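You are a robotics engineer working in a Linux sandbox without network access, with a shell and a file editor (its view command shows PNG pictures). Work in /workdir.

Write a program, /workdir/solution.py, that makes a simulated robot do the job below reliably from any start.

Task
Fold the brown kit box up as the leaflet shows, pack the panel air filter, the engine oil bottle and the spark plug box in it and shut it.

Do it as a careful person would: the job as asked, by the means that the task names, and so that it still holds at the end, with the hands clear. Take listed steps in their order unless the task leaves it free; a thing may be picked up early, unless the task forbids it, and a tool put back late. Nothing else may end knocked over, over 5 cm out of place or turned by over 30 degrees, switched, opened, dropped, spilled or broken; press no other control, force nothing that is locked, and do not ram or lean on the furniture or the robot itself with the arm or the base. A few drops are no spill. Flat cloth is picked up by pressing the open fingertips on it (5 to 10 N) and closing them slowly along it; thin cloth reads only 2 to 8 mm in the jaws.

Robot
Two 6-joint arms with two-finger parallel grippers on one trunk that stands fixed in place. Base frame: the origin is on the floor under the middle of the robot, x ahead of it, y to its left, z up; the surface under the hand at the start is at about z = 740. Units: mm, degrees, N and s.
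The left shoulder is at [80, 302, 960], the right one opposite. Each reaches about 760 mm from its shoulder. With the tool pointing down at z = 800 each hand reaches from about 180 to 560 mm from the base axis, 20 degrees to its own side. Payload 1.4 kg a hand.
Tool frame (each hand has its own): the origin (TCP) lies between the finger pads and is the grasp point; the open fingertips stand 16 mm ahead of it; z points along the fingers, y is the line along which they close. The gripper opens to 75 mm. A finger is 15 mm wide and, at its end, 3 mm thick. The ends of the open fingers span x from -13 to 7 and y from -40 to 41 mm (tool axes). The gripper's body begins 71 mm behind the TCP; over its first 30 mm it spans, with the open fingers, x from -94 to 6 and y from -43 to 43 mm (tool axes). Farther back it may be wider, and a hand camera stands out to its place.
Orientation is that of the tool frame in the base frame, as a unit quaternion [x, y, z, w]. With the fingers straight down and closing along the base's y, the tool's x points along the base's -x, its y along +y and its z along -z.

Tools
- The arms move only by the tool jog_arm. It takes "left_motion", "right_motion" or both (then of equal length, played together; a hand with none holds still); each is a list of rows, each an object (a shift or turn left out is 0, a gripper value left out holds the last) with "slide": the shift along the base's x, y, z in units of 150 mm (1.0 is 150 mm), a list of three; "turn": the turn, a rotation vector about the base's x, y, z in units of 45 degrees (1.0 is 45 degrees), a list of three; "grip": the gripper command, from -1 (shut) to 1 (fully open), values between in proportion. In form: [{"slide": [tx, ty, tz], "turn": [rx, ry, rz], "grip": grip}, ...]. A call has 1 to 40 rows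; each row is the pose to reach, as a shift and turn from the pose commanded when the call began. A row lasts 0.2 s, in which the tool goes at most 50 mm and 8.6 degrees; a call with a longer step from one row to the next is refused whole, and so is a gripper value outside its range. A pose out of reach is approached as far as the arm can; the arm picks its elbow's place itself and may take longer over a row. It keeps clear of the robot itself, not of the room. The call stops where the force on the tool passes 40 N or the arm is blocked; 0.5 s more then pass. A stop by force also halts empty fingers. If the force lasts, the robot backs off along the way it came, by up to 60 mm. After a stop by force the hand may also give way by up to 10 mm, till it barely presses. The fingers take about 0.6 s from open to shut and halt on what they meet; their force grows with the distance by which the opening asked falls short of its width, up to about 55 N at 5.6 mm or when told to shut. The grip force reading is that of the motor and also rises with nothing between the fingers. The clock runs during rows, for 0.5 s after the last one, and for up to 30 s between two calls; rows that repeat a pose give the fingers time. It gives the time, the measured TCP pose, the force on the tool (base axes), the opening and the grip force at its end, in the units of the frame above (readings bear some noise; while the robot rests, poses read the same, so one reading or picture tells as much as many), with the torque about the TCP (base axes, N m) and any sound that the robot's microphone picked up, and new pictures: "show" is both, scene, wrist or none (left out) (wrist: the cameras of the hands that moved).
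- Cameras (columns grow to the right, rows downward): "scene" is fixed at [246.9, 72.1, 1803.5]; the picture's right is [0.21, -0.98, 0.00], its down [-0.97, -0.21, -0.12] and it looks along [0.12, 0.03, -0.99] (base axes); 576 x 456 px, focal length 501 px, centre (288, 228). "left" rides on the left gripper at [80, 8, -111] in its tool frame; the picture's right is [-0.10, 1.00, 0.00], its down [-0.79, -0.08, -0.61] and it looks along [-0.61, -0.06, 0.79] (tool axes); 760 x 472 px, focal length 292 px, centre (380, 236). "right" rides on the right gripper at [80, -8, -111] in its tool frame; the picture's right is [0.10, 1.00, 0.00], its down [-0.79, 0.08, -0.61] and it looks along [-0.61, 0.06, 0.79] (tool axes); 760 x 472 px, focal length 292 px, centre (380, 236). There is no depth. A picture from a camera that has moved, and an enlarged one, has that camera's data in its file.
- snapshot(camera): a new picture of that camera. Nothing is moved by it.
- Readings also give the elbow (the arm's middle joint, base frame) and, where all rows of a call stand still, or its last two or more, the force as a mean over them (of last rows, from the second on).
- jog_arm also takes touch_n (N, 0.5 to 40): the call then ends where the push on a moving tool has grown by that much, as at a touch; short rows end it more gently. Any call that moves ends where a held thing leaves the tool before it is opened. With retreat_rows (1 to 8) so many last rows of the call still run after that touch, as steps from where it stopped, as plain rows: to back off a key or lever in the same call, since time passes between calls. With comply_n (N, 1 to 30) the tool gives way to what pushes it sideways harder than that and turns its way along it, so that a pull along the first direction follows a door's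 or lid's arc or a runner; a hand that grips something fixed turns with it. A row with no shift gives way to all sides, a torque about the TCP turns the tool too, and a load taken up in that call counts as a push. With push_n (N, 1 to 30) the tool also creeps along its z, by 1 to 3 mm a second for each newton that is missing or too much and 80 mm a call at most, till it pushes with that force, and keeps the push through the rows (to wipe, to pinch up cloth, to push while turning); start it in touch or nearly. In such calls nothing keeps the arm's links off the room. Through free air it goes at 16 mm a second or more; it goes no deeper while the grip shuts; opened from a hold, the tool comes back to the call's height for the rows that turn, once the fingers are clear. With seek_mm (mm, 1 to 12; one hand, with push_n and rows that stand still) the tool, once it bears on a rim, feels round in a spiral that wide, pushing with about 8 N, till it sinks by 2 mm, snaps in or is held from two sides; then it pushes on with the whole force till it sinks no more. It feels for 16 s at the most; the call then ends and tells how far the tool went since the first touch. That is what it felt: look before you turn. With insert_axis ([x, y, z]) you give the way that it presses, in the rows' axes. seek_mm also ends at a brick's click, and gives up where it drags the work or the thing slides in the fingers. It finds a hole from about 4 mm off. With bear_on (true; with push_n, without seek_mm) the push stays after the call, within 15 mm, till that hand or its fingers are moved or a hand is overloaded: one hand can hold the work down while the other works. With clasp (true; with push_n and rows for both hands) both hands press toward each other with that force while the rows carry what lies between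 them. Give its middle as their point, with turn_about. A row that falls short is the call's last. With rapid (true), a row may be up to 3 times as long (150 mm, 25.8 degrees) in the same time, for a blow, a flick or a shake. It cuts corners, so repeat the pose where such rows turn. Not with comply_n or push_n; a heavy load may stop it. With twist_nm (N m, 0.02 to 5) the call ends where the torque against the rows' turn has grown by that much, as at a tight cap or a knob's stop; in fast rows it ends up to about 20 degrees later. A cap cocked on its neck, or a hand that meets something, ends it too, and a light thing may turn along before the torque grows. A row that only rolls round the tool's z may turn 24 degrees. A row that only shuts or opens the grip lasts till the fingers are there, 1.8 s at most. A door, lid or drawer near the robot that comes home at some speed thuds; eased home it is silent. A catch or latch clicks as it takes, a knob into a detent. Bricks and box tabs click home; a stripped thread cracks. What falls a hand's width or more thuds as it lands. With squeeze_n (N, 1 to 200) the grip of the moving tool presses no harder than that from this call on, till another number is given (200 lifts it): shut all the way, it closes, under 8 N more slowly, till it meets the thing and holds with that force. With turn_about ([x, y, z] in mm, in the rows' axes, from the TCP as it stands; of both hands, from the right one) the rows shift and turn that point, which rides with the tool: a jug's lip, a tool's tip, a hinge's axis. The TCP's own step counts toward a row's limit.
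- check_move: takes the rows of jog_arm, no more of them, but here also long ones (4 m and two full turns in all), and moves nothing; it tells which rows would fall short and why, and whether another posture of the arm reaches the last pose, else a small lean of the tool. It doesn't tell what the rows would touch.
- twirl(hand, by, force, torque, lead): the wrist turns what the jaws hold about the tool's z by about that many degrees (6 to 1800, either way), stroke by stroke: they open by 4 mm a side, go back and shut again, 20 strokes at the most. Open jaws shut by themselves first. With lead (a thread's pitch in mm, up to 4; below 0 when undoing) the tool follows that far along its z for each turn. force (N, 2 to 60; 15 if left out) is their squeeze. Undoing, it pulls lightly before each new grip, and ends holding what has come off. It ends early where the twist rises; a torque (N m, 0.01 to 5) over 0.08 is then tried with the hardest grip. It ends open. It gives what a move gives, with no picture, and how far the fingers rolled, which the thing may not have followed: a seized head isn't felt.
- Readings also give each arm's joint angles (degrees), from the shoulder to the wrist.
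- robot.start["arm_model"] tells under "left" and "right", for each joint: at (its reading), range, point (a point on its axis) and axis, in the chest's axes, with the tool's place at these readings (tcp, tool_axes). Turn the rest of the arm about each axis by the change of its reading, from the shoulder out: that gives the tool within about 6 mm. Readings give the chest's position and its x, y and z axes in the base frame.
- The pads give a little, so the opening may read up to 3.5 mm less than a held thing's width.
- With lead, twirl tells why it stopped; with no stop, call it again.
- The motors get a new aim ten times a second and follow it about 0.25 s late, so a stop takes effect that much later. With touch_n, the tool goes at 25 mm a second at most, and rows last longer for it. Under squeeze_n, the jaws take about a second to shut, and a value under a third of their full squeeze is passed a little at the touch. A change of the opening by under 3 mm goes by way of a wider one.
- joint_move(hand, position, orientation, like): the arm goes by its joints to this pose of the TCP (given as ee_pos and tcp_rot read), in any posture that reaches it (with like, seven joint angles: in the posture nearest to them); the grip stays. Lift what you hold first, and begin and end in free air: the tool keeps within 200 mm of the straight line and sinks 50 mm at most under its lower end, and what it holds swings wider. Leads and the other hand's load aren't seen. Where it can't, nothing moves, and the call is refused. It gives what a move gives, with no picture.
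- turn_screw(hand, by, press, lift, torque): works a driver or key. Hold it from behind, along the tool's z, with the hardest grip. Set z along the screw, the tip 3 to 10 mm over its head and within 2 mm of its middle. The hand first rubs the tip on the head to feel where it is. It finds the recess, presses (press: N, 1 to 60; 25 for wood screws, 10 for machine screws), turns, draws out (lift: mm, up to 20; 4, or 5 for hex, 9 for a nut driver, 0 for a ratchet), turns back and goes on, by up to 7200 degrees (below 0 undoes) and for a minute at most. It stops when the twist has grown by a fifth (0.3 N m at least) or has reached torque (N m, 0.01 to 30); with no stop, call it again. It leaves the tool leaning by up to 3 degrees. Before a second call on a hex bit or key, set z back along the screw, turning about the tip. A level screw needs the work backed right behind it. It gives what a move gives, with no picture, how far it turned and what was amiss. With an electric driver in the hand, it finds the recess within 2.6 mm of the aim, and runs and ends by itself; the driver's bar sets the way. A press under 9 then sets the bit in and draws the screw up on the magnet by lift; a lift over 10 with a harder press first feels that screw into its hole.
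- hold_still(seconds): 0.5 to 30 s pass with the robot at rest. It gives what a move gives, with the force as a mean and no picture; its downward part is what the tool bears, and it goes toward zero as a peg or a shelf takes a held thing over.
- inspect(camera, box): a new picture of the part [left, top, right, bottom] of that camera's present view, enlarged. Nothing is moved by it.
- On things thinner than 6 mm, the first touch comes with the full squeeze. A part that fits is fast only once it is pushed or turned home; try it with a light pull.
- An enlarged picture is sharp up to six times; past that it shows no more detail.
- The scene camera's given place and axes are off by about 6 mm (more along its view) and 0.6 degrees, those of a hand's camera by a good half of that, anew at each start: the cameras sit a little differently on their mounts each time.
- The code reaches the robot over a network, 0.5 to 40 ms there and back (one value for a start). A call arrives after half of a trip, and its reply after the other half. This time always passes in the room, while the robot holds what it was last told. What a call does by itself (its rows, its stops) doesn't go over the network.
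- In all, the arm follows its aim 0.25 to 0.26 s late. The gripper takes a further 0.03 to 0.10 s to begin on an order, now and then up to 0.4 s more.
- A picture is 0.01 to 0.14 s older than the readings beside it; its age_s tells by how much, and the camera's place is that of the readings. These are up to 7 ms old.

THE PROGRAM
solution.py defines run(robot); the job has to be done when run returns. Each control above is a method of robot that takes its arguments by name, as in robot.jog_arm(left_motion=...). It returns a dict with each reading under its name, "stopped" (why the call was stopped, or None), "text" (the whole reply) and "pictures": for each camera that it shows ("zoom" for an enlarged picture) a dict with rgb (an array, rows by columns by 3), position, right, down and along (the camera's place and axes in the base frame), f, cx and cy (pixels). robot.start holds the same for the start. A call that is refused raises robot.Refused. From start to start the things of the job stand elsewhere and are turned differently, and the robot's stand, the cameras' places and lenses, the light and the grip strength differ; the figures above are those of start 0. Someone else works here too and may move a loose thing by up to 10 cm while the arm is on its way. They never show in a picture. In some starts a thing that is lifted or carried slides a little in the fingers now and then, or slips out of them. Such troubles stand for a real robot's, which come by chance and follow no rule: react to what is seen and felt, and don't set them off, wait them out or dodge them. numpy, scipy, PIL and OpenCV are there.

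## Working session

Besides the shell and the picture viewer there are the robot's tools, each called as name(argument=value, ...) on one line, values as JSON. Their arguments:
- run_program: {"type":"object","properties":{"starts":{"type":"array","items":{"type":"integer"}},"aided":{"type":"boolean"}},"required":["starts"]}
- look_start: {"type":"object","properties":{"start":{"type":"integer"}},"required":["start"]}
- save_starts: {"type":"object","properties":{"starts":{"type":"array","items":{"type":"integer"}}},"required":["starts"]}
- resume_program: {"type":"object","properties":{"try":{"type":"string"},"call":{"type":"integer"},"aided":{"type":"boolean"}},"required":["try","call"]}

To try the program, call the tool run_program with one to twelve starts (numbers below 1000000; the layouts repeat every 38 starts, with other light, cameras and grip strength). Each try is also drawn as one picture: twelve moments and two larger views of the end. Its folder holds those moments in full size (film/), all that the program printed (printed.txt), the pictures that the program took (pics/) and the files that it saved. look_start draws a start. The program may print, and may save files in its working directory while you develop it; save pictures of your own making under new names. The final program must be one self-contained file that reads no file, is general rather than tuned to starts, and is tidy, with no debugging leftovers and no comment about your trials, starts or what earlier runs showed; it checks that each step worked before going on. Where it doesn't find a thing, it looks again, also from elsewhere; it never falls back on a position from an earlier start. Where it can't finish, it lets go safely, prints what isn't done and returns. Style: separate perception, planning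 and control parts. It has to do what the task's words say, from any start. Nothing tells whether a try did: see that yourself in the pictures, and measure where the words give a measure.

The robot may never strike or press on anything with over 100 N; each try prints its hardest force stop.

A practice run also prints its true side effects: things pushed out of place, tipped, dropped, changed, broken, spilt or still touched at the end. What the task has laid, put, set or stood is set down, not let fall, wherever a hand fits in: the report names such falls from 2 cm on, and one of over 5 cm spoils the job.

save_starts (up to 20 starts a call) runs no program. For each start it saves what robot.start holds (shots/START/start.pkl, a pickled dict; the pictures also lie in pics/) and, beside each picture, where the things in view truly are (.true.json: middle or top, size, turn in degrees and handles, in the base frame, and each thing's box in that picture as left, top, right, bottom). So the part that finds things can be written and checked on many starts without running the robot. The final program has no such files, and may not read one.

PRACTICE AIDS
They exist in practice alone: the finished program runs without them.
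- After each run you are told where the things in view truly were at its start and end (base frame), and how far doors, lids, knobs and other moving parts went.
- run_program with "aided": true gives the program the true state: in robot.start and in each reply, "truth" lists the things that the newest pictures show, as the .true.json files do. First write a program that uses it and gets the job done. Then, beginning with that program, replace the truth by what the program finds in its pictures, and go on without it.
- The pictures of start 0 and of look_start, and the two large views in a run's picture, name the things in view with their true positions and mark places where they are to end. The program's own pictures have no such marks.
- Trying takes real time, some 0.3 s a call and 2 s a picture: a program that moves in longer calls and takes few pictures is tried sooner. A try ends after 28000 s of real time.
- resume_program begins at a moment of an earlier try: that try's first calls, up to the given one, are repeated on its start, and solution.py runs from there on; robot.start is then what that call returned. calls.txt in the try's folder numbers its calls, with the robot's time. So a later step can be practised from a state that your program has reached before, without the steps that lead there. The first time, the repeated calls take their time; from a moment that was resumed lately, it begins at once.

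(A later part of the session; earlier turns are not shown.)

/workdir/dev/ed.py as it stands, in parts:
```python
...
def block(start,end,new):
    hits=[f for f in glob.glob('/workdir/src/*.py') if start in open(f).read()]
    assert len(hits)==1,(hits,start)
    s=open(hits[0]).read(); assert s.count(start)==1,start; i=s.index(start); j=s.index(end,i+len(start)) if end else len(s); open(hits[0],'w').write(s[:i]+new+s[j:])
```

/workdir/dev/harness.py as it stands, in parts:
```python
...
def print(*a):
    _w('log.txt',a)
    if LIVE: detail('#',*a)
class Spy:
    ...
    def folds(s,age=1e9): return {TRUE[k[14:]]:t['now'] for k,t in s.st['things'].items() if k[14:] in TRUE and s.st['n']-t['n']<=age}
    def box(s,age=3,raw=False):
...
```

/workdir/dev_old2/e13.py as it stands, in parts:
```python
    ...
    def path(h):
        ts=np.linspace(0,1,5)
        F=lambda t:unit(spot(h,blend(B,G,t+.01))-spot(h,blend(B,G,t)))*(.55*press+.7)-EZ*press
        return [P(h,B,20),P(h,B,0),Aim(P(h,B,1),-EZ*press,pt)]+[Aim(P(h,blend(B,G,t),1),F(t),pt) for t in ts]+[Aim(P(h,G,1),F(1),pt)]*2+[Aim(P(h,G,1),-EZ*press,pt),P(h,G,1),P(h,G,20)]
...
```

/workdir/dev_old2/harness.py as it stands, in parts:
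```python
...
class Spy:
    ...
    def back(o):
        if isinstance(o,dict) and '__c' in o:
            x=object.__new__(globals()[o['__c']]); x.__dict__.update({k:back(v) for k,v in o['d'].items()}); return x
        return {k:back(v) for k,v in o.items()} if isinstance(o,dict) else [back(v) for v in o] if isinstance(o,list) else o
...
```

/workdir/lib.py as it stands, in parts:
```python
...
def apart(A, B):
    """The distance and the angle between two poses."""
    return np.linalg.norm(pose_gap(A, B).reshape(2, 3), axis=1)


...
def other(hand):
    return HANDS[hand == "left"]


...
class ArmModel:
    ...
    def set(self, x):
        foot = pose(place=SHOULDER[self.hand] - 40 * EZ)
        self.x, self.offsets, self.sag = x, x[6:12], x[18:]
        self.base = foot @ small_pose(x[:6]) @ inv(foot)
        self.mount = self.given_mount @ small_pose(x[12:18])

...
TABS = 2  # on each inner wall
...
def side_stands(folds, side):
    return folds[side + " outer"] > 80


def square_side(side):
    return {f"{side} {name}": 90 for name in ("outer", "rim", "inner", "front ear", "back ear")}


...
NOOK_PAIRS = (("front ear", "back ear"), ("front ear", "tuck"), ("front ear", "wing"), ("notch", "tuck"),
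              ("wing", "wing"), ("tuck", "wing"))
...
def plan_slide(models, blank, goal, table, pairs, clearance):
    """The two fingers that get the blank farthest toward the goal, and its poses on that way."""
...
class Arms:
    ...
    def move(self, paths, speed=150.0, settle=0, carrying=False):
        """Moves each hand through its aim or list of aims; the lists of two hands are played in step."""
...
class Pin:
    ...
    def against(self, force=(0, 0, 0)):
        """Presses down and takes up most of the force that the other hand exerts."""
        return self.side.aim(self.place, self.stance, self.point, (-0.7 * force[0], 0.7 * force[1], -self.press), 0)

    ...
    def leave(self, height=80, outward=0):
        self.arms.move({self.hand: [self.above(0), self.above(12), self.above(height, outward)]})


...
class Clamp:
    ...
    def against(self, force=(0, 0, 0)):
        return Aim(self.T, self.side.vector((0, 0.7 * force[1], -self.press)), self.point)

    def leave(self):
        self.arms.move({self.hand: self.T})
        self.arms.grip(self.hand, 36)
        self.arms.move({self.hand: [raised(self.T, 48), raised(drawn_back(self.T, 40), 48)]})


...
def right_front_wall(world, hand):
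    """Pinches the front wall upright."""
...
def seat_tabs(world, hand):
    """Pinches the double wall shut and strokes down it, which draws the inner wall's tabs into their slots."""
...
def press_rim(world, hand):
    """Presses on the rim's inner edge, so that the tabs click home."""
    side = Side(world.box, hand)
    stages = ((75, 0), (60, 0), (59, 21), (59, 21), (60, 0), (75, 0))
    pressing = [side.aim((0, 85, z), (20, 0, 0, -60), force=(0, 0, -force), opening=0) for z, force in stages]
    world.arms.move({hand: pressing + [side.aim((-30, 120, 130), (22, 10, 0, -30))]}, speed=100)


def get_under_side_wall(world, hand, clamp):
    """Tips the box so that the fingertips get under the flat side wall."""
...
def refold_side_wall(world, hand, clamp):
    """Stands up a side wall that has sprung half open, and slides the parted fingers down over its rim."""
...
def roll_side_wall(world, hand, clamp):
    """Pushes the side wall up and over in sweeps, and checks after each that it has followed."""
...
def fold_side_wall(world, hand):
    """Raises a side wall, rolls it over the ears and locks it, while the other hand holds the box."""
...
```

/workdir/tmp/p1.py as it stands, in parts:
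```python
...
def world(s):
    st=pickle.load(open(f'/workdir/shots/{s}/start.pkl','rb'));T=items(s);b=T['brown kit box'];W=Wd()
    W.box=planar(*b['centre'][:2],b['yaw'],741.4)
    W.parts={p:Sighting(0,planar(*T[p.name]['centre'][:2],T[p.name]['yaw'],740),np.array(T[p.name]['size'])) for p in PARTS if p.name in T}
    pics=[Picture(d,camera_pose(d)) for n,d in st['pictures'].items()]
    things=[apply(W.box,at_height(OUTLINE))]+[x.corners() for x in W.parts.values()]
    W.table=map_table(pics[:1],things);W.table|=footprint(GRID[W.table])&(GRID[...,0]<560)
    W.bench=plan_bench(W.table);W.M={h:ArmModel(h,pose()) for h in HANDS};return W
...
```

```bash
cd /workdir && ./ed <<'E'
sub("        self.parts, self.brought = {}, set()\n        self.tabs, self.slides = collections.Counter(), collections.Counter()\n","        self.parts, self.brought, self.locked, self.slides = {}, set(), set(), collections.Counter()\n")
sub("or world.tabs[hand] < TABS:","or hand not in world.locked:")
block("def fold_side_wall(","# ======",'''def fold_side_wall(world, hand):
    """Raises a side wall, rolls it over the ears and locks it, while the other hand holds the box.

    The wall counts as locked once its tabs have clicked, or once it has been pressed home again while standing.
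    """
    arms, stood, other_stands = world.arms, side_stands(world.folds, hand), side_stands(world.folds, other(hand))
    arms.clicks = 0
    world.locked.discard(hand)
    clamp = (clamp_side_wall if other_stands else clamp_back_ear)(world, other(hand))
    if world.folds[hand + " rim"] + world.folds[hand + " inner"] > 25:
        refold_side_wall(world, hand, clamp)
        world.folds |= sprung_side(hand)
    else:
        if not other_stands:
            arms.move({clamp.hand: clamp.against()})
            right_front_wall(world, hand)
        get_under_side_wall(world, hand, clamp)
        roll_side_wall(world, hand, clamp)
    seat_tabs(world, hand)
    press_rim(world, hand)
    if arms.clicks or stood:
        world.locked.add(hand)
    clamp.leave()


''')
sub('''"front ear", "back ear")}
''','''"front ear", "back ear")}


def sprung_side(side):
    """The folds of a side wall that was rolled over and has sprung back."""
    return dict(zip(square_side(side), (52, 42, 72, 100, 100)))
''')
E
sed -i "s/W.__dict__.setdefault('tabs'.*/W.__dict__.setdefault('locked',{h for h in HANDS if side_stands(W.folds,h)})/" dev/harness.py
./mk 'USE_TRUTH=False' && python3 dev/fake.py 26 | tail -4; cat > tmp/sl.py <<'E'
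import sys;sys.path.insert(0,'/workdir');sys.path.insert(0,'/workdir/tmp')
from lib import *
import p1
for n in map(int,sys.argv[1:]):
    w=p1.world(n);w.slides=collections.Counter();o=f'{n}:'
    for k in range(9):
        if not (apart(w.box,w.bench.crosswise)>(22,6)).any(): break
        p=plan_slide(w,NOOK_PAIRS,45);c=''
        if not p: p=plan_slide(w,NOOK_PAIRS,25);c='!'
        if not p: o+=' NONE';break
        w.slides[p[0]]+=1;w.box=p[2][-1];o+=f' {p[0][0][0][0]}{p[0][0][1][0]}{len(p[2])}{c}'
    builtins.print(o,end='; ',flush=True)
E
(python3 tmp/sl.py $(seq 0 18) > tmp/o1 & python3 tmp/sl.py $(seq 19 37) > tmp/o2; wait); cat tmp/o1 tmp/o2
```

```text
141 216 turn the box to face the robot
150 233 fold the left ears in
166 275 fold the right ears in
182 317 roll the left side wall overTraceback (most recent call last):
  File "/workdir/dev/fake.py", line 45, in <module>
    step.skill(W,*step.arguments);W.arms.rest();W.folds.update(step.folds)
    ~~~~~~~~~~^^^^^^^^^^^^^^^^^^^
  File "/workdir/lib.py", line 1747, in fold_side_wall
    get_under_side_wall(world, hand, clamp)
    ~~~~~~~~~~~~~~~~~~~^^^^^^^^^^^^^^^^^^^^
  File "/workdir/lib.py", line 1699, in get_under_side_wall
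    if card_change(before, world.snapshot(clamp.hand)) > 0.22:
       ~~~~~~~~~~~^^^^^^^^^^^^^^^^^^^^^^^^^^^^^^^^^^^^
  File "/workdir/lib.py", line 2147, in card_change
    r=_cc(a,b);print('   change',round(r,2));return r
  File "/workdir/lib.py", line 564, in card_change
    first, second = before.mask("card") > 0, after.mask("card") > 0
                    ^^^^^^^^^^^
AttributeError: 'NoneType' object has no attribute 'mask'
Traceback (most recent call last):
  File "/workdir/tmp/sl.py", line 8, in <module>
    p=plan_slide(w,NOOK_PAIRS,45);c=''
  File "/workdir/lib.py", line 876, in plan_slide
    models, room, best, plan = world.arms.model, distance_from(~world.table), -np.inf, None
                               ^^^^^^^^^^
AttributeError: 'Wd' object has no attribute 'arms'. Did you mean: 'parts'?
Traceback (most recent call last):
  File "/workdir/tmp/sl.py", line 8, in <module>
    p=plan_slide(w,NOOK_PAIRS,45);c=''
  File "/workdir/lib.py", line 876, in plan_slide
    models, room, best, plan = world.arms.model, distance_from(~world.table), -np.inf, None
                               ^^^^^^^^^^
AttributeError: 'Wd' object has no attribute 'arms'. Did you mean: 'parts'?
```

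```bash
cd /workdir && wc -l src/*.py && cat mk && cat tmp/sl.py && cat tmp/p1.py
```

```text
  106 src/a_geometry.py
  147 src/b_arm.py
  103 src/c_box.py
  220 src/d_see.py
  172 src/e_fit.py
  222 src/f_plan.py
  300 src/g_control.py
  605 src/h_skills.py
  103 src/i_job.py
 1978 total
#!/bin/bash
# usage: ./mk 'python settings' [extra files]   |   ./mk final
cd /workdir
if [ "$1" = final ]; then cat src/*.py > solution.py; else s="$1"; shift; (cat src/*.py dev/harness.py "$@"; echo "$s") > solution.py; fi
(cat src/*.py dev/harness.py dev/geom.py) > lib.py
python3 -c "import solution" && python3 -m pyflakes solution.py 2>/dev/null | head
import sys;sys.path.insert(0,'/workdir');sys.path.insert(0,'/workdir/tmp')
from lib import *
import p1
for n in map(int,sys.argv[1:]):
    w=p1.world(n);w.slides=collections.Counter();o=f'{n}:'
    for k in range(9):
        if not (apart(w.box,w.bench.crosswise)>(22,6)).any(): break
        p=plan_slide(w,NOOK_PAIRS,45);c=''
        if not p: p=plan_slide(w,NOOK_PAIRS,25);c='!'
        if not p: o+=' NONE';break
        w.slides[p[0]]+=1;w.box=p[2][-1];o+=f' {p[0][0][0][0]}{p[0][0][1][0]}{len(p[2])}{c}'
    builtins.print(o,end='; ',flush=True)
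# offline plan check on all layouts: parking and sliding
import sys;sys.path.insert(0,'/workdir')
from lib import *
import json,glob
def items(s):
    T={}
    for f in glob.glob(f'/workdir/shots/{s}/pics/*.true.json'):
        for t in json.load(open(f))['things']: T[t['name']]=t
    return T
class Wd: pass
def world(s):
    st=pickle.load(open(f'/workdir/shots/{s}/start.pkl','rb'));T=items(s);b=T['brown kit box'];W=Wd()
    W.box=planar(*b['centre'][:2],b['yaw'],741.4)
    W.parts={p:Sighting(0,planar(*T[p.name]['centre'][:2],T[p.name]['yaw'],740),np.array(T[p.name]['size'])) for p in PARTS if p.name in T}
    pics=[Picture(d,camera_pose(d)) for n,d in st['pictures'].items()]
    things=[apply(W.box,at_height(OUTLINE))]+[x.corners() for x in W.parts.values()]
    W.table=map_table(pics[:1],things);W.table|=footprint(GRID[W.table])&(GRID[...,0]<560)
    W.bench=plan_bench(W.table);W.M={h:ArmModel(h,pose()) for h in HANDS};return W
if __name__=='__main__':
  ims=[]
  for s in range(38):
    W=world(s);o=f'{s} {xyy(W.box)} bench {W.bench.crosswise[0,3]:.0f} ';t=time.time()
    im=np.uint8(np.dstack([W.table*150,W.table*150+busy_cells(W.box,W.bench)*60,footprint(apply(W.box,at_height(OUTLINE)))*150]))
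    for p in sorted(W.parts,key=lambda p:W.parts[p].pose[0,3]):
        im[footprint(W.parts[p].corners())]=(0,0,255)
        if (footprint(W.parts[p].corners())&busy_cells(W.box,W.bench)).any():
            tk=taken_cells(W,p);pl=plan_parking(W.M,W.parts[p],tk)
            if pl is None: o+=f"[{p.name[:3]} pull {plan_pull(W.M,W.parts[p]) is not None}]";continue
            W.parts[p]=W.parts[p]._replace(pose=pl[3]);o+=f'[{p.name[:3]} {on_grid(distance_from(tk),pl[3][:2,3])[0]:.0f}]';im[footprint(W.parts[p].corners())]=(0,255,255)
    ims.append(cv2.putText(np.ascontiguousarray(im.transpose(1,0,2)[::-1,::-1][30:260,30:370]),str(s),(5,25),0,.9,(255,255,255),2))
    for k in range(8):
        if not (apart(W.box,W.bench.crosswise)>(22,6)).any(): break
        pl=plan_slide(W.M,W.box,W.bench.crosswise,W.table,NOOK_PAIRS)
        if pl is None: o+=' NOSLIDE';break
        W.box=pl[1][-1];o+=f' s{len(pl[1])}'
    print(o,f'{time.time()-t:.1f}s')
  sheet([cv2.resize(i,None,fx=.62,fy=.62,interpolation=cv2.INTER_AREA) for i in ims],7)
```

```bash
cd /workdir && cat src/i_job.py
```

```text
# ======================================================================================================
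# The job
# ======================================================================================================

class Step(NamedTuple):
    """A piece of work: what it does, the skill that does it, and the folds that it should leave."""
    name: str
    skill: object
    arguments: tuple = ()
    folds: dict = {}
    tries: int = 4


def wall_step(world):
    folds = world.folds
    for part in sorted(world.parts, key=lambda part: world.parts[part].pose[0, 3]):
        if (footprint(world.parts[part].corners()) & busy_cells(world.box, world.bench)).any():
            return Step(f"move the {part.name} aside", park_part, (part,), tries=6)
    if folds["back"] < 25 and (apart(world.box, world.bench.crosswise) > (22, 6)).any():
        return Step("slide the blank between the hands", slide_blank, tries=9)
    if folds["front"] < 7:
        return Step("pry the front wall off the table", pry_front_wall, folds={"front": 13})
    if folds["back"] + folds["lid"] < 10:
        return Step("pry the lid off the table", pry_lid, folds={"lid": 18, "back": 2})
    if folds["back"] < WALL_UP:
        return Step("fold the back wall up", fold_back_wall, folds={"back": 76, "lid": 0})
    return Step("fold the front wall up", fold_front_wall, folds={"front": 84})


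def next_step(world):
    """The first step of the leaflet that isn't seen to be done."""
    folds = world.folds
    if min(folds["front"], folds["back"]) < WALL_UP:
        return wall_step(world)
    if gape_of(folds) < 4:
        return None
    if gape_of(folds) < 55:
        return Step("tuck the flap in and shut the lid", tuck_in, folds={"lid": 95, "tuck": 84})
    if (apart(world.box, world.bench.facing) > (18, 6)).any():
        return Step("turn the box to face the robot", carry_box, tries=6)
    for hand in HANDS:
        ears = {hand + " front ear": 102, hand + " back ear": 101}
        if min(folds[ear] for ear in ears) < EAR_IN and not side_stands(folds, hand):
            return Step(f"fold the {hand} ears in", fold_ears, (hand,), {**ears, "front": 75, "back": 69})
    for hand in HANDS:
        if not side_stands(folds, hand) or hand not in world.locked:
            squared = {**square_side(hand), "front": 85, "back": 86}
            return Step(f"roll the {hand} side wall over", fold_side_wall, (hand,), squared, tries=7)
    for part in world.parts:
        return Step(f"pack the {part.name}", pack_part, (part,), tries=6)
    return Step("fold the wings in and lower the lid", lower_lid,
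                folds={"lid": 59, "tuck": 39, "left wing": 87, "right wing": 87})


def prepare(world):
    for _ in range(3):
        if world.calibrate():
            break
    world.survey(PARTS)
    things = [apply(world.box, at_height(OUTLINE))] + [seen.corners() for seen in world.parts.values()]
    world.table = map_table([world.snapshot(name) for name in ("scene", *HANDS)], things)
    world.bench = plan_bench(world.table)


def attempt(world, name, action, *arguments):
    """Tells whether an action went through. After a mishap the hands let go and withdraw."""
    try:
        action(world, *arguments)
        world.arms.rest()
    except Mishap as mishap:
        print(f"Trying to {name}: {mishap}")
        world.arms.withdraw()
        return False
    return True


def review(world, step):
    world.look(step.folds)
    if step.skill in (park_part, pack_part):
        world.survey(list(world.parts))


def work(world):
    """Takes one step after the other, and looks after each what has come of it."""
    tries = collections.Counter()
    while step := next_step(world):
        tries[step.name] += 1
        if tries[step.name] > step.tries:
            raise Mishap(f"could not {step.name}")
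        attempt(world, step.name, step.skill, *step.arguments)
        if not any(attempt(world, "look at the work", review, step) for _ in range(2)):
            raise Mishap(f"lost sight of the work after trying to {step.name}")


def run(robot):
    world = World(robot)
    try:
        prepare(world)
        work(world)
        print("The box is folded, packed and shut.")
    except Mishap as mishap:
        print(f"Not done: {mishap}.")
        world.arms.withdraw()
```

```bash
cd /workdir && cat src/g_control.py src/f_plan.py
```

```text
# ======================================================================================================
# Control: moving the arms and looking
# ======================================================================================================

class Mishap(Exception):
    """A step could not go on as planned."""


class Arms:
    """Moves the soft arms along paths of aims, making up for their sag, their friction and the forces asked."""

    def __init__(self, robot):
        self.robot, self.reply, self.clicks = robot, robot.start, 0
        self.model, self.command, self.goal, self.lead = {}, {}, {}, {}
        for hand in HANDS:
            self.model[hand] = ArmModel(hand, inv(self.reading(hand)) @ camera_pose(robot.start["pictures"][hand]))
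            self.rebase(hand, 75)

    def reading(self, hand):
        return pose(Rotation.from_quat(self.reply[hand + "_tcp_rot"]).as_matrix(), self.reply[hand + "_ee_pos"])

    def joints(self, hand):
        q = inverse(hand, self.reading(hand))
        return np.delete(self.reply[hand + "_joint angles"], 2) if q is None else q

    def force(self, hand):
        return np.array(self.reply.get(hand + "_mean force", self.reply[hand + "_wrist_force"]))

    def opening(self, hand):
        return self.reply[hand + "_opening"]

    def where(self, hand):
        return self.model[hand].tool(self.joints(hand))

    def lag(self, hand):
        return apart(self.where(hand), self.goal[hand].T)[0]

    def rebase(self, hand, opening):
        """Starts afresh from where the arm has come to rest. A push that lasts stays part of its command."""
        q, push = self.joints(hand), -np.r_[self.force(hand), np.multiply(self.reply[hand + "_ft_torque"], 1000)]
        give = joint_torques(hand, q, push) * MOTOR_GIVE * (np.linalg.norm(push[:3]) > 7)
        self.command[hand], self.goal[hand] = forward(hand, q + give), Aim(self.where(hand), opening=opening)
        self.lead[hand] = q, np.zeros(6)

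    def recover(self):
        """A stop leaves both arms commanded to where they are."""
        for hand in HANDS:
            self.rebase(hand, self.goal[hand].opening)

    def at_rest(self, hand):
        return apart(self.goal[hand].T, REST[hand]).max() < 20

    def order(self, hand, aim):
        """The pose to command so that the tool gets to its aim."""
        q = self.model[hand].joints(aim.T)
        if q is None:
            raise Mishap(f"a place is out of the {hand} hand's reach")
        before, lead = self.lead[hand]
        lead = np.clip(lead + 2 * (q - before), -DEAD_BAND, DEAD_BAND)
        self.lead[hand] = q, lead
        return forward(hand, q + lead + joint_torques(hand, q, aim.wrench) * (MOTOR_GIVE + LINK_GIVE))

    def call(self, control, **arguments):
        try:
            self.reply = control(**arguments)
        except self.robot.Refused as refusal:
            raise Mishap(refusal) from refusal
        self.clicks += str(self.reply.get("heard")).count("click")
        return self.reply["stopped"]

    def swing(self, hand, T):
        """A long move through free air: by the joints, or in a straight line where the robot finds no such way."""
        command, opening = self.order(hand, Aim(T)), self.goal[hand].opening
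        if opening == 0 and self.opening(hand) > 1.5:
            raise Mishap(f"the {hand} hand has caught hold of something")
        try:
            stop = self.call(self.robot.joint_move, hand=hand, position=command[:3, 3].tolist(),
                             orientation=Rotation.from_matrix(command[:3, :3]).as_quat().tolist(),
                             like=np.insert(self.lead[hand][0], 2, 0).tolist())
        except Mishap:
            self.move({hand: T})
            return
        if stop:
            self.recover()
            raise Mishap(stop)
        self.command[hand], self.goal[hand] = command, Aim(T, opening=opening)

    def rest(self):
        for hand in HANDS:
            if not self.at_rest(hand):
                self.swing(hand, REST[hand])
            if self.goal[hand].opening > 0:
                self.grip(hand, 0)

    def move(self, paths, speed=150.0, settle=0, carrying=False):
        """Moves each hand through its aim or list of aims; the lists of two hands are played in step."""
        rows = self.interpolate(paths, min(speed / 5, 42))
        rows = {hand: aims + aims[-1:] * settle for hand, aims in rows.items()}
        while all(rows.values()):
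            done, stop = self.play({hand: aims[:40] for hand, aims in rows.items()})
            rows = {hand: aims[done:] for hand, aims in rows.items()}
            if stop:
                nearly_there = "out of reach" in stop and max(map(self.lag, rows)) < 8
                self.recover()
                if not nearly_there and (carrying or "left the tool" not in stop):
                    raise Mishap(stop)
                for hand, aims in rows.items():
                    aims[:0] = [self.goal[hand].toward(aim, t) for aim in aims[:1] for t in (0.25, 0.5, 0.75)]

    def interpolate(self, paths, step):
        rows = {hand: [self.goal[hand]] for hand in paths}
        for aims in zip(*(path if isinstance(path, list) else [path] for path in paths.values())):
            legs = [(done[-1], aim if isinstance(aim, Aim) else Aim(aim)) for done, aim in zip(rows.values(), aims)]
            count = max(start.rows_to(end, step) for start, end in legs)
            for done, (start, end) in zip(rows.values(), legs):
                done += [start.toward(end, (k + 1) / count) for k in range(count)]
        return {hand: done[1:] for hand, done in rows.items()}

    def play(self, rows):
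        """One call of jog_arm. Gives the number of rows done and why it stopped, if it did."""
        orders = {hand: [self.order(hand, aim) for aim in aims] for hand, aims in rows.items()}
        motions = {hand + "_motion": [{"slide": ((T - self.command[hand])[:3, 3] / 150).tolist(),
                                       "turn": (log_rot((T @ inv(self.command[hand]))[:3, :3]) * 4 / np.pi).tolist(),
                                       "grip": aim.opening / 37.5 - 1} for T, aim in zip(orders[hand], aims)]
                   for hand, aims in rows.items()}
        stop = self.call(self.robot.jog_arm, **motions)
        last_row = re.search(r"row (\d+)", stop or "")
        for hand, aims in rows.items():
            done = int(last_row[1]) if last_row else len(aims)
            self.command[hand], self.goal[hand] = orders[hand][done - 1], aims[done - 1]
        return done, stop or next((key for key in self.reply if "out of reach" in key), None)

    def grip(self, hand, opening, squeeze=200):
        """The row is repeated, since the fingers are sometimes late."""
        rows = [{"grip": opening / 37.5 - 1}] * 4
        stop = self.call(self.robot.jog_arm, squeeze_n=squeeze, **{hand + "_motion": rows})
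        self.goal[hand].opening = opening
        if stop:
            self.recover()

    def pinch(self, hand, what, squeeze=200, widths=(1.2, 16)):
        self.grip(hand, 0, squeeze)
        if self.opening(hand) > widths[1]:
            self.wait(1)
        if not widths[0] < self.opening(hand) < widths[1]:
            raise Mishap(f"the {hand} hand missed {what}")

    def wait(self, seconds):
        self.call(self.robot.hold_still, seconds=seconds)

    def feel_table(self, poses):
        """Lowers the fingertips from just above the given poses; tells how much higher than there the table is."""
        self.move({hand: raised(T, 3) for hand, T in poses.items()}, speed=40)
        free, levels = {hand: self.force(hand)[2] for hand in poses}, {}
        for depth in (2.5, 4.5, 7):
            feeling = [hand for hand in poses if hand not in levels]
            if feeling:
                self.move({hand: raised(poses[hand], -depth) for hand in feeling}, speed=20)
            for hand in feeling:
                push, height = self.force(hand)[2] - free[hand], self.where(hand)[2, 3] - poses[hand][2, 3]
                if push > 3.5 or height + depth > 1.8 or depth == 7:
                    levels[hand] = height + 0.08 * push
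        return levels

    def withdraw(self):
        """Lets go of whatever the hands hold and takes them back the way their fingers point, then up and away."""
        for hand in HANDS:
            if not self.at_rest(hand):
                for back, up in ((0, 0), (50, 10), (0, 90), (0, 100)):
                    T = raised(drawn_back(self.where(hand), back), up)
                    with contextlib.suppress(Mishap):
                        self.move({hand: Aim(T, opening=min(self.opening(hand) + 10, 75))}, speed=100, settle=1)
        with contextlib.suppress(Mishap):
            self.rest()


class World:
    """What is known of the box, the parts and the table, and the looks that keep it up to date."""
    CALIBRATION_VIEWS = ((15, 0, 0), (15, 0, 70), (15, 0, -70), (30, 50, 0), (30, -50, 30), (40, 0, 90), (40, 0, -90))

    def __init__(self, robot):
        self.robot, self.arms = robot, Arms(robot)
        self.lenses = {name: (data["f"], np.array([data["cx"], data["cy"]]))
                       for name, data in robot.start["pictures"].items()}
        self.scene = camera_pose(robot.start["pictures"]["scene"])
        self.box, self.folds, self.table, self.bench = None, dict.fromkeys(CREASES, 0.0), None, None
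        self.parts, self.brought, self.locked, self.slides = {}, set(), set(), collections.Counter()

    def camera(self, name):
        return self.scene if name == "scene" else self.arms.where(name) @ self.arms.model[name].mount

    def snapshot(self, name):
        return Picture(self.robot.snapshot(camera=name)["pictures"][name], self.camera(name))

    def zoom(self, name, points):
        """An enlarged picture that takes in the given points."""
        camera, (f, centre) = self.camera(name), self.lenses[name]
        seen = apply(inv(camera), points)
        pixels = seen[:, :2] / np.maximum(seen[:, 2:], 1) * f + centre
        low = np.clip(pixels.min(0) - 12, 0, 2 * centre - 40)
        high = np.clip(pixels.max(0) + 12, low + 40, 2 * centre)
        reply = self.robot.inspect(camera=name, box=np.r_[low, high].astype(int).tolist())
        return Picture(reply["pictures"]["zoom"], camera)

    def locate_blank(self):
        self.arms.rest()
        for name in ("scene", *HANDS):
            blank = search_blank(self.snapshot(name), range(0, 360, 4))
            picture = self.zoom("scene", apply(blank, at_height(OUTLINE)))
            blank = fit_blank(picture, blank, (25, 12, 8, 4))
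            if blank is not None:
                return blank, picture
        raise Mishap("the flat blank isn't seen")

    def calibrate(self):
        """Uses the flat blank as a gauge for the scene camera and both arms. Tells whether it lay still."""
        self.box, picture = self.locate_blank()
        scene = fit_camera(picture, self.box, (6, 3), spread=(6, 6, 12, 0.6, 0.6, 0.6))
        self.scene = self.scene if scene is None else scene
        for hand in HANDS:
            self.calibrate_arm(hand)
        shift = -np.mean([model.x[:3] for model in self.arms.model.values()], axis=0) * [1, 1, 0]
        self.scene, gauge = pose(place=shift) @ self.scene, pose(place=shift) @ self.box
        for hand, model in self.arms.model.items():
            model.set(np.r_[model.x[:3] + shift, model.x[3:]])
            self.arms.rebase(hand, 0)
        self.box = self.locate_blank()[0]
        return apart(self.box, gauge).max() < 1.5

    def calibrate_arm(self, hand):
        model, views = self.arms.model[hand], []
        for view in self.CALIBRATION_VIEWS + (None,):
            try:
                self.arms.swing(hand, viewing_pose(model, apply(self.box, [0, 40, 0]), *view) if view else REST[hand])
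            except Mishap:
                continue
            self.arms.wait(0.7)
            picture = self.snapshot(hand)
            if not views:
                rough = search_blank(picture, yaw_of(self.box) + np.arange(-12, 13, 3))
                picture.camera = self.box @ inv(rough) @ picture.camera
            camera = fit_camera(picture, self.box, (40, 25, 12, 6, 3) if view else (6, 3))
            if camera is not None:
                views.append((self.arms.joints(hand), camera))
                model.learn(views)
        if len(views) < 5:
            raise Mishap(f"the {hand} camera saw too little of the blank")

    def look(self, expected):
        """Clears the view and measures the box. Looks again, more widely, where it has moved or is badly seen."""
        self.arms.rest()
        for margin in (0, 40, 120, 40):
            corners = np.concatenate(panel_corners(self.box, self.folds | expected) + panel_corners(self.box, self.folds))
            corners += margin * unit(corners - corners.mean(0)) * [1, 1, 0]
            pictures = [self.zoom(name, corners) for name in ("scene", *HANDS)]
            box, folds, seen = fit_box(pictures, self.table, self.box, self.folds, expected)
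            if seen > 0.45:
                self.box, shift = box, apart(box, self.box)[0]
                if shift < 15:
                    self.folds |= {name: folds[name] for name in CREASES if name in expected or self.folds[name]}
                    return
        raise Mishap("the box isn't seen standing on the table")

    def note(self, part, pictures):
        """Notes where a part lies on the table or takes it as packed, if the pictures show it. Tells whether they do."""
        sightings = [seen for seen in (find_part(picture, part) for picture in pictures)
                     if seen and (abs(apply(inv(self.box), seen.pose[:3, 3])[:2]) > (95, 62)).any()]
        if part in self.parts and any(apart(seen.pose, self.parts[part].pose)[0] < 15 for seen in sightings):
            sightings.append(self.parts[part]._replace(misfit=3))
        if sightings:
            self.parts[part] = min(sightings, key=lambda seen: seen.misfit)
        elif part in self.brought and any(lies_in_box(picture, part, self.box) for picture in pictures):
            del self.parts[part]
        else:
            return False
        return True

    def survey(self, parts):
        """Finds these parts: from above, or else with the hands' cameras."""
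        self.arms.rest()
        halves = [self.zoom("scene", at_height([(x, y * s) for x in (200, 800) for y in (-90, 620)], TABLE))
                  for s in (1, -1)]
        for part in parts:
            if not self.note(part, halves):
                self.seek(part)

    def seek(self, part):
        """Looks for a part where it was last seen, in the box, and then all over the table."""
        places = [self.parts[part].pose[:2, 3].clip((300, -360), (700, 360))] if part in self.parts else []
        for x, y in places + [self.box[:2, 3]] + list(itertools.product((350, 620), (330, -330))):
            hand = HANDS[int(y < 0)]
            self.arms.grip(hand, 75)
            self.arms.swing(hand, viewing_pose(self.arms.model[hand], [x, y, TABLE], 5, distance=400))
            pictures = [self.snapshot(hand)]
            self.arms.rest()
            if self.note(part, pictures):
                return
        raise Mishap(f"the {part.name} isn't seen")


# ======================================================================================================
# Planning: aims, places to work at, and grasps
# ======================================================================================================

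class Aim:
    """A pose of the tool, the force that a point of it is to exert there, and the opening of the fingers."""

    def __init__(self, T, force=(0, 0, 0), point=TIP, opening=None):
        self.T, self.opening = T, opening
        self.wrench = np.r_[force, np.cross(T[:3, :3] @ np.asarray(point, float), force)]

    def toward(self, end, t):
        opening = self.opening if end.opening is None else self.opening + t * (end.opening - self.opening)
        between = Aim(blend(self.T, end.T, t), opening=float(np.clip(opening, 0, 75)))
        between.wrench = self.wrench + t * (end.wrench - self.wrench)
        return between

    def rows_to(self, end, step):
        (distance, angle), load = apart(self.T, end.T), np.linalg.norm((end.wrench - self.wrench)[:3])
        return int(np.ceil(max((distance + 2 * load) / step, angle / min(7.0, step) + load / 8, 0.1)))


class Side:
    """One hand's view of the box: u away from the robot, v toward that hand's side, z up from the floor's creases."""

    def __init__(self, box, hand):
        yaw = yaw_of(box)
        self.hand, self.sign = hand, SIDE[hand]
        self.axes, self.centre = rot(EZ, yaw - 90 * round(yaw / 90)), box[:3, 3]

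    def vector(self, v):
        return self.axes @ np.multiply(v, [1, self.sign, 1])

    def point(self, place):
        return self.centre + self.vector(place)

    def stance(self, pitch=0, lean=0, turn=0, roll=0, nod=0):
        """Pitch and nod point the fingers away from the robot, lean points them inward, roll is about them."""
        s = -self.sign
        tilt = rot(EY, -nod) @ rot(EX, s * lean) @ rot(EY, -pitch)
        return self.axes @ rot(EZ, s * turn) @ tilt @ rot(EZ, s * roll) @ DOWN

    def tipped(self, T, v, angle):
        """A pose tipped outward about a line along u on the table."""
        return hinge(self.point((0, v, 0)), -self.sign * self.vector(EX), angle) @ T

    def aim(self, place, stance, point=TIP, force=(0, 0, 0), opening=None):
        point = np.multiply(point, [1, self.sign, 1])
        return Aim(tool_at(self.stance(*stance), self.point(place), point), self.vector(force), point, opening)


SIDE_LIMIT = 470  # how far to the side a hand goes of its own choice, since walls may stand beside the table
REST = {hand: Side(pose(), hand).aim((240, 360, 1000), (25, 0, 12)).T for hand in HANDS}


def viewing_pose(model, target, tilt, turn=0, roll=0, distance=300):
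    """A pose within reach from which the hand's camera has a target in view beyond the fingertips."""
    away = np.subtract(target, SHOULDER[model.hand])
    heading = np.degrees(np.arctan2(away[1], away[0]))
    for share, back in itertools.product((1, 0.7, 0.4, 0), range(0, 260, 10)):
        R = rot(EZ, heading + share * turn) @ rot(EY, -tilt) @ rot(EZ, share * (roll - turn)) @ DOWN
        T = tool_at(R, target - back * rot(EZ, heading)[:, 0], (80 - 0.353 * distance, 0, 0.936 * distance - 111))
        T[2, 3] = max(T[2, 3], TABLE + 110)
        if model.reaches(T, 8) and abs(apply(T, HAND_CORNERS)[:, 1]).max() < SIDE_LIMIT:
            return T
    return REST[model.hand]


class Bench(NamedTuple):
    """The two poses of the box: crosswise, with the lid to the right, and facing, with the lid away from the robot."""
    crosswise: np.ndarray
    facing: np.ndarray


def plan_bench(table):
    """Puts the box as near the arms' best distance as it can be with its floor on the table and its flaps free."""
    room = distance_from(~table)

    def cost(x):
        under_floor, beyond = on_grid(room, [(x, 0)]), on_grid(room, [(x + 190, y) for y in (-40, 40)])
        return abs(x - 410) + 3 * max(0, 95 - under_floor.min()) + 6 * max(0, 42 - beyond.min())

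    x = min(range(370, 465, 5), key=cost)
    return Bench(planar(x, 0, 180, TABLE + CARD / 2), planar(max(x - 10, 425), 0, -90, TABLE + CARD / 2))


# Inner corners of the blank's outline, each with the direction that leads out of it.
NOOKS = {"notch": ((0, -112), (0, -1)), "front ear": ((151, -67), (0.7, -0.7)), "back ear": ((151, 67), (0.7, 0.7)),
         "wing": ((108, 124), (0.92, 0.4)), "tuck": ((88, 230), (0.8, 0.6))}
NOOK_PAIRS = (("front ear", "back ear"), ("front ear", "tuck"), ("front ear", "wing"), ("notch", "tuck"),
              ("wing", "wing"), ("tuck", "wing"))


def slide_stations(blank, goal):
    middle = planar(0, 55, 0)
    return [blend(blank @ middle, goal @ middle, t) @ inv(middle) for t in np.linspace(0, 1, 13)]


class Finger(NamedTuple):
    """A shut hand in a nook of the blank, and the roll that keeps its camera off the robot when the nook is near."""
    hand: str
    corner: np.ndarray
    way_out: np.ndarray
    near_roll: float

    def pose(self, blank, gap=14):
        place = apply(blank, [*(self.corner + gap * self.way_out), -CARD / 2])
        reach = np.hypot(*(place - SHOULDER[self.hand])[:2])
        tilt = np.interp(reach, (370, 460, 645), (0, 11, 50))
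        roll = np.interp(reach, (380, 480), (self.near_roll, np.copysign(90, self.near_roll)))
        return tool_at(rot(EY, -tilt) @ rot(EZ, -roll * SIDE[self.hand]) @ DOWN, place + 1.5 * sin(tilt) * EZ)

    def follows(self, models, stations):
        """For how many of the blank's stations the nook stays within reach."""
        return len(list(itertools.takewhile(lambda T: can_hold_at(models[self.hand], T, 4), map(self.pose, stations))))

    def slips(self, partner, step):
        """Whether it would slide out of its nook while it presses toward its partner and moves the blank by a step."""
        motion = apply(step, [*self.corner, 0])[:2] - self.corner
        return unit(unit(partner.corner - self.corner) + 0.5 * unit(motion)) @ self.way_out > -cos(56)


def plan_slide(world, pairs, clearance):
    """The choice of nooks that gets the blank farthest toward its place, the two fingers, and its poses on that way.

    A choice counts for less the more often it has been tried.
    """
    models, room, best, plan = world.arms.model, distance_from(~world.table), -np.inf, None
    stations = slide_stations(world.box, world.bench.crosswise)
    for choice in itertools.product(pairs, (1, -1), (HANDS, HANDS[::-1])):
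        (first, second), mirror, hands = choice
        nooks = np.array(NOOKS[first]) * [mirror, 1], np.array(NOOKS[second]) * [-mirror, 1]
        fingers = [max((Finger(hand, *nook, roll) for roll in (0, 50, -50, -80)),
                       key=lambda finger: finger.follows(models, stations)) for hand, nook in zip(hands, nooks)]
        way, skew = [], 0
        for station in stations[:min(finger.follows(models, stations) for finger in fingers)]:
            poses = {finger.hand: finger.pose(station, -4) for finger in fingers}
            across = unit(poses["left"][:3, 3] - poses["right"][:3, 3])[1]
            footing = on_grid(room, [apply(finger.pose(station), TIP) for finger in fingers]).min()
            slips = way and any(one.slips(two, inv(way[-1]) @ station) for one, two in (fingers, fingers[::-1]))
            if slips or across < 0.55 or footing < 12 or room_between(models, poses) < clearance:
                break
            way, skew = way + [station], max(skew, 1 - across)
        score = len(way) - skew - 0.3 * (first == "notch" or second == "wing") - 0.6 * world.slides[choice] ** 2
        if len(way) > 1 and score > best:
            best, plan = score, (choice, fingers, way)
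    return plan


PACKING_PITCH, HOVER, PART_SQUEEZE = 25, 60, 25


def hold_on_part(pitch, offset=0):
    """The tool's pose in a part's frame: fingers across its width, their tips just above its underside."""
    return tool_at(rot(EY, -pitch) @ DOWN, [offset, 0, 4.5 + 6 * abs(sin(pitch))])


def can_hold_at(model, T, margin):
    return model.reaches(T, margin) and model.reaches(raised(T, HOVER), margin)


def plan_grasps(models, lying, pitches):
    """Yields each hand that can pick a part up, the part's frame that it takes it in, and its hold on it."""
    hands = HANDS if lying[1, 3] > 0 else HANDS[::-1]
    frames = sorted((lying, lying @ planar(0, 0, 180)), key=lambda T: -T[0, 0])
    for pitch, hand, frame in itertools.product(pitches, hands, frames):
        hold = hold_on_part(pitch, 15 * (pitch < 0))
        if can_hold_at(models[hand], frame @ hold, 5):
            yield hand, frame, hold


def busy_cells(blank, bench):
    """The part of the table that the blank and the hands sweep while the box is folded."""
    x = bench.crosswise[0, 3], bench.facing[0, 3]
    areas = [footprint([(u, v) for u in (x[0] - 140, max(x) + 70) for v in (-470, 400)]),
             footprint([(u, 0) for u in x], 240)]
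    areas += [footprint(apply(station, at_height(OUTLINE)), 30) for station in slide_stations(blank, bench.crosswise)]
    return np.any(areas, axis=0)


def taken_cells(world, part):
    others = [footprint(seen.corners(), 22) for known, seen in world.parts.items() if known != part]
    return np.any([~world.table, busy_cells(world.box, world.bench), *others], axis=0)


def plan_parking(models, sighting, taken):
    """A grasp and a place off the taken cells to lay a part down, from where it can be packed later."""
    room, best, plan = distance_from(taken), -np.inf, None
    for hand, frame, hold in plan_grasps(models, sighting.pose, (PACKING_PITCH, 35, 12, 45, 0, -12)):
        for reach, heading in itertools.product(range(380, 575, 15), range(-20, 60, 4)):
            place = SHOULDER[hand] + reach * rot(EZ, SIDE[hand] * heading)[:, 0]
            spot = planar(place[0], place[1], SIDE[hand] * heading / 2, TABLE)
            score = min(on_grid(room, apply(spot, [(-22, 0, 0), (22, 0, 0)])).min(), 50) - 0.02 * apart(frame, spot)[0]
            by_wall = abs(place[1]) > SIDE_LIMIT and not on_grid(room, place + 90 * SIDE[hand] * EY).all()
            if score > best + 1 and not by_wall and can_hold_at(models[hand], spot @ hold, 8):
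                best, plan = score, (hand, frame, hold, spot)
    return plan


def plan_pull(models, sighting):
    """The hand that draws a part nearer from behind, and the ends of its fingertips' way on the table, or None."""
    centre = sighting.pose[:3, 3]
    hand = HANDS[int(centre[1] < 0)]
    away = (centre - SHOULDER[hand]) * [1, 1, 0]
    heading = rot(EZ, np.degrees(np.arctan2(away[1], away[0])))
    behind = np.min((sighting.size[:2] / 2 + 4) / (abs(sighting.pose[:2, :2].T @ heading[:2, 0]) + 1e-6))
    stroke = np.clip(np.linalg.norm(away) - 470, 40, 170)
    for pitch in range(25, 61, 5):
        R = heading @ rot(EY, -pitch) @ rot(EZ, -SIDE[hand] * np.interp(pitch, (40, 60), (0, 55))) @ DOWN
        start = behind + 10 + 14 * sin(pitch) / cos(pitch)
        ends = [tool_at(R, centre + heading @ [along, 0, 6 * sin(pitch)]) for along in (start, start - stroke)]
        if all(models[hand].reaches(raised(T, height), 3) for T in ends for height in (0, 35)):
            return hand, *ends
    return None


def slot_pose(box, part, size):
    """Where a part is set down in the box. Those at the walls are tipped inward, so the fingers clear the rim."""
    tip = 10 * np.sign(part.slot) * (abs(part.slot) > 20)
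    return box @ planar(-part.slot, 2, 90, CARD / 2) @ hinge([0, -np.sign(tip) * size[1] / 2, 0], EX, tip)
```

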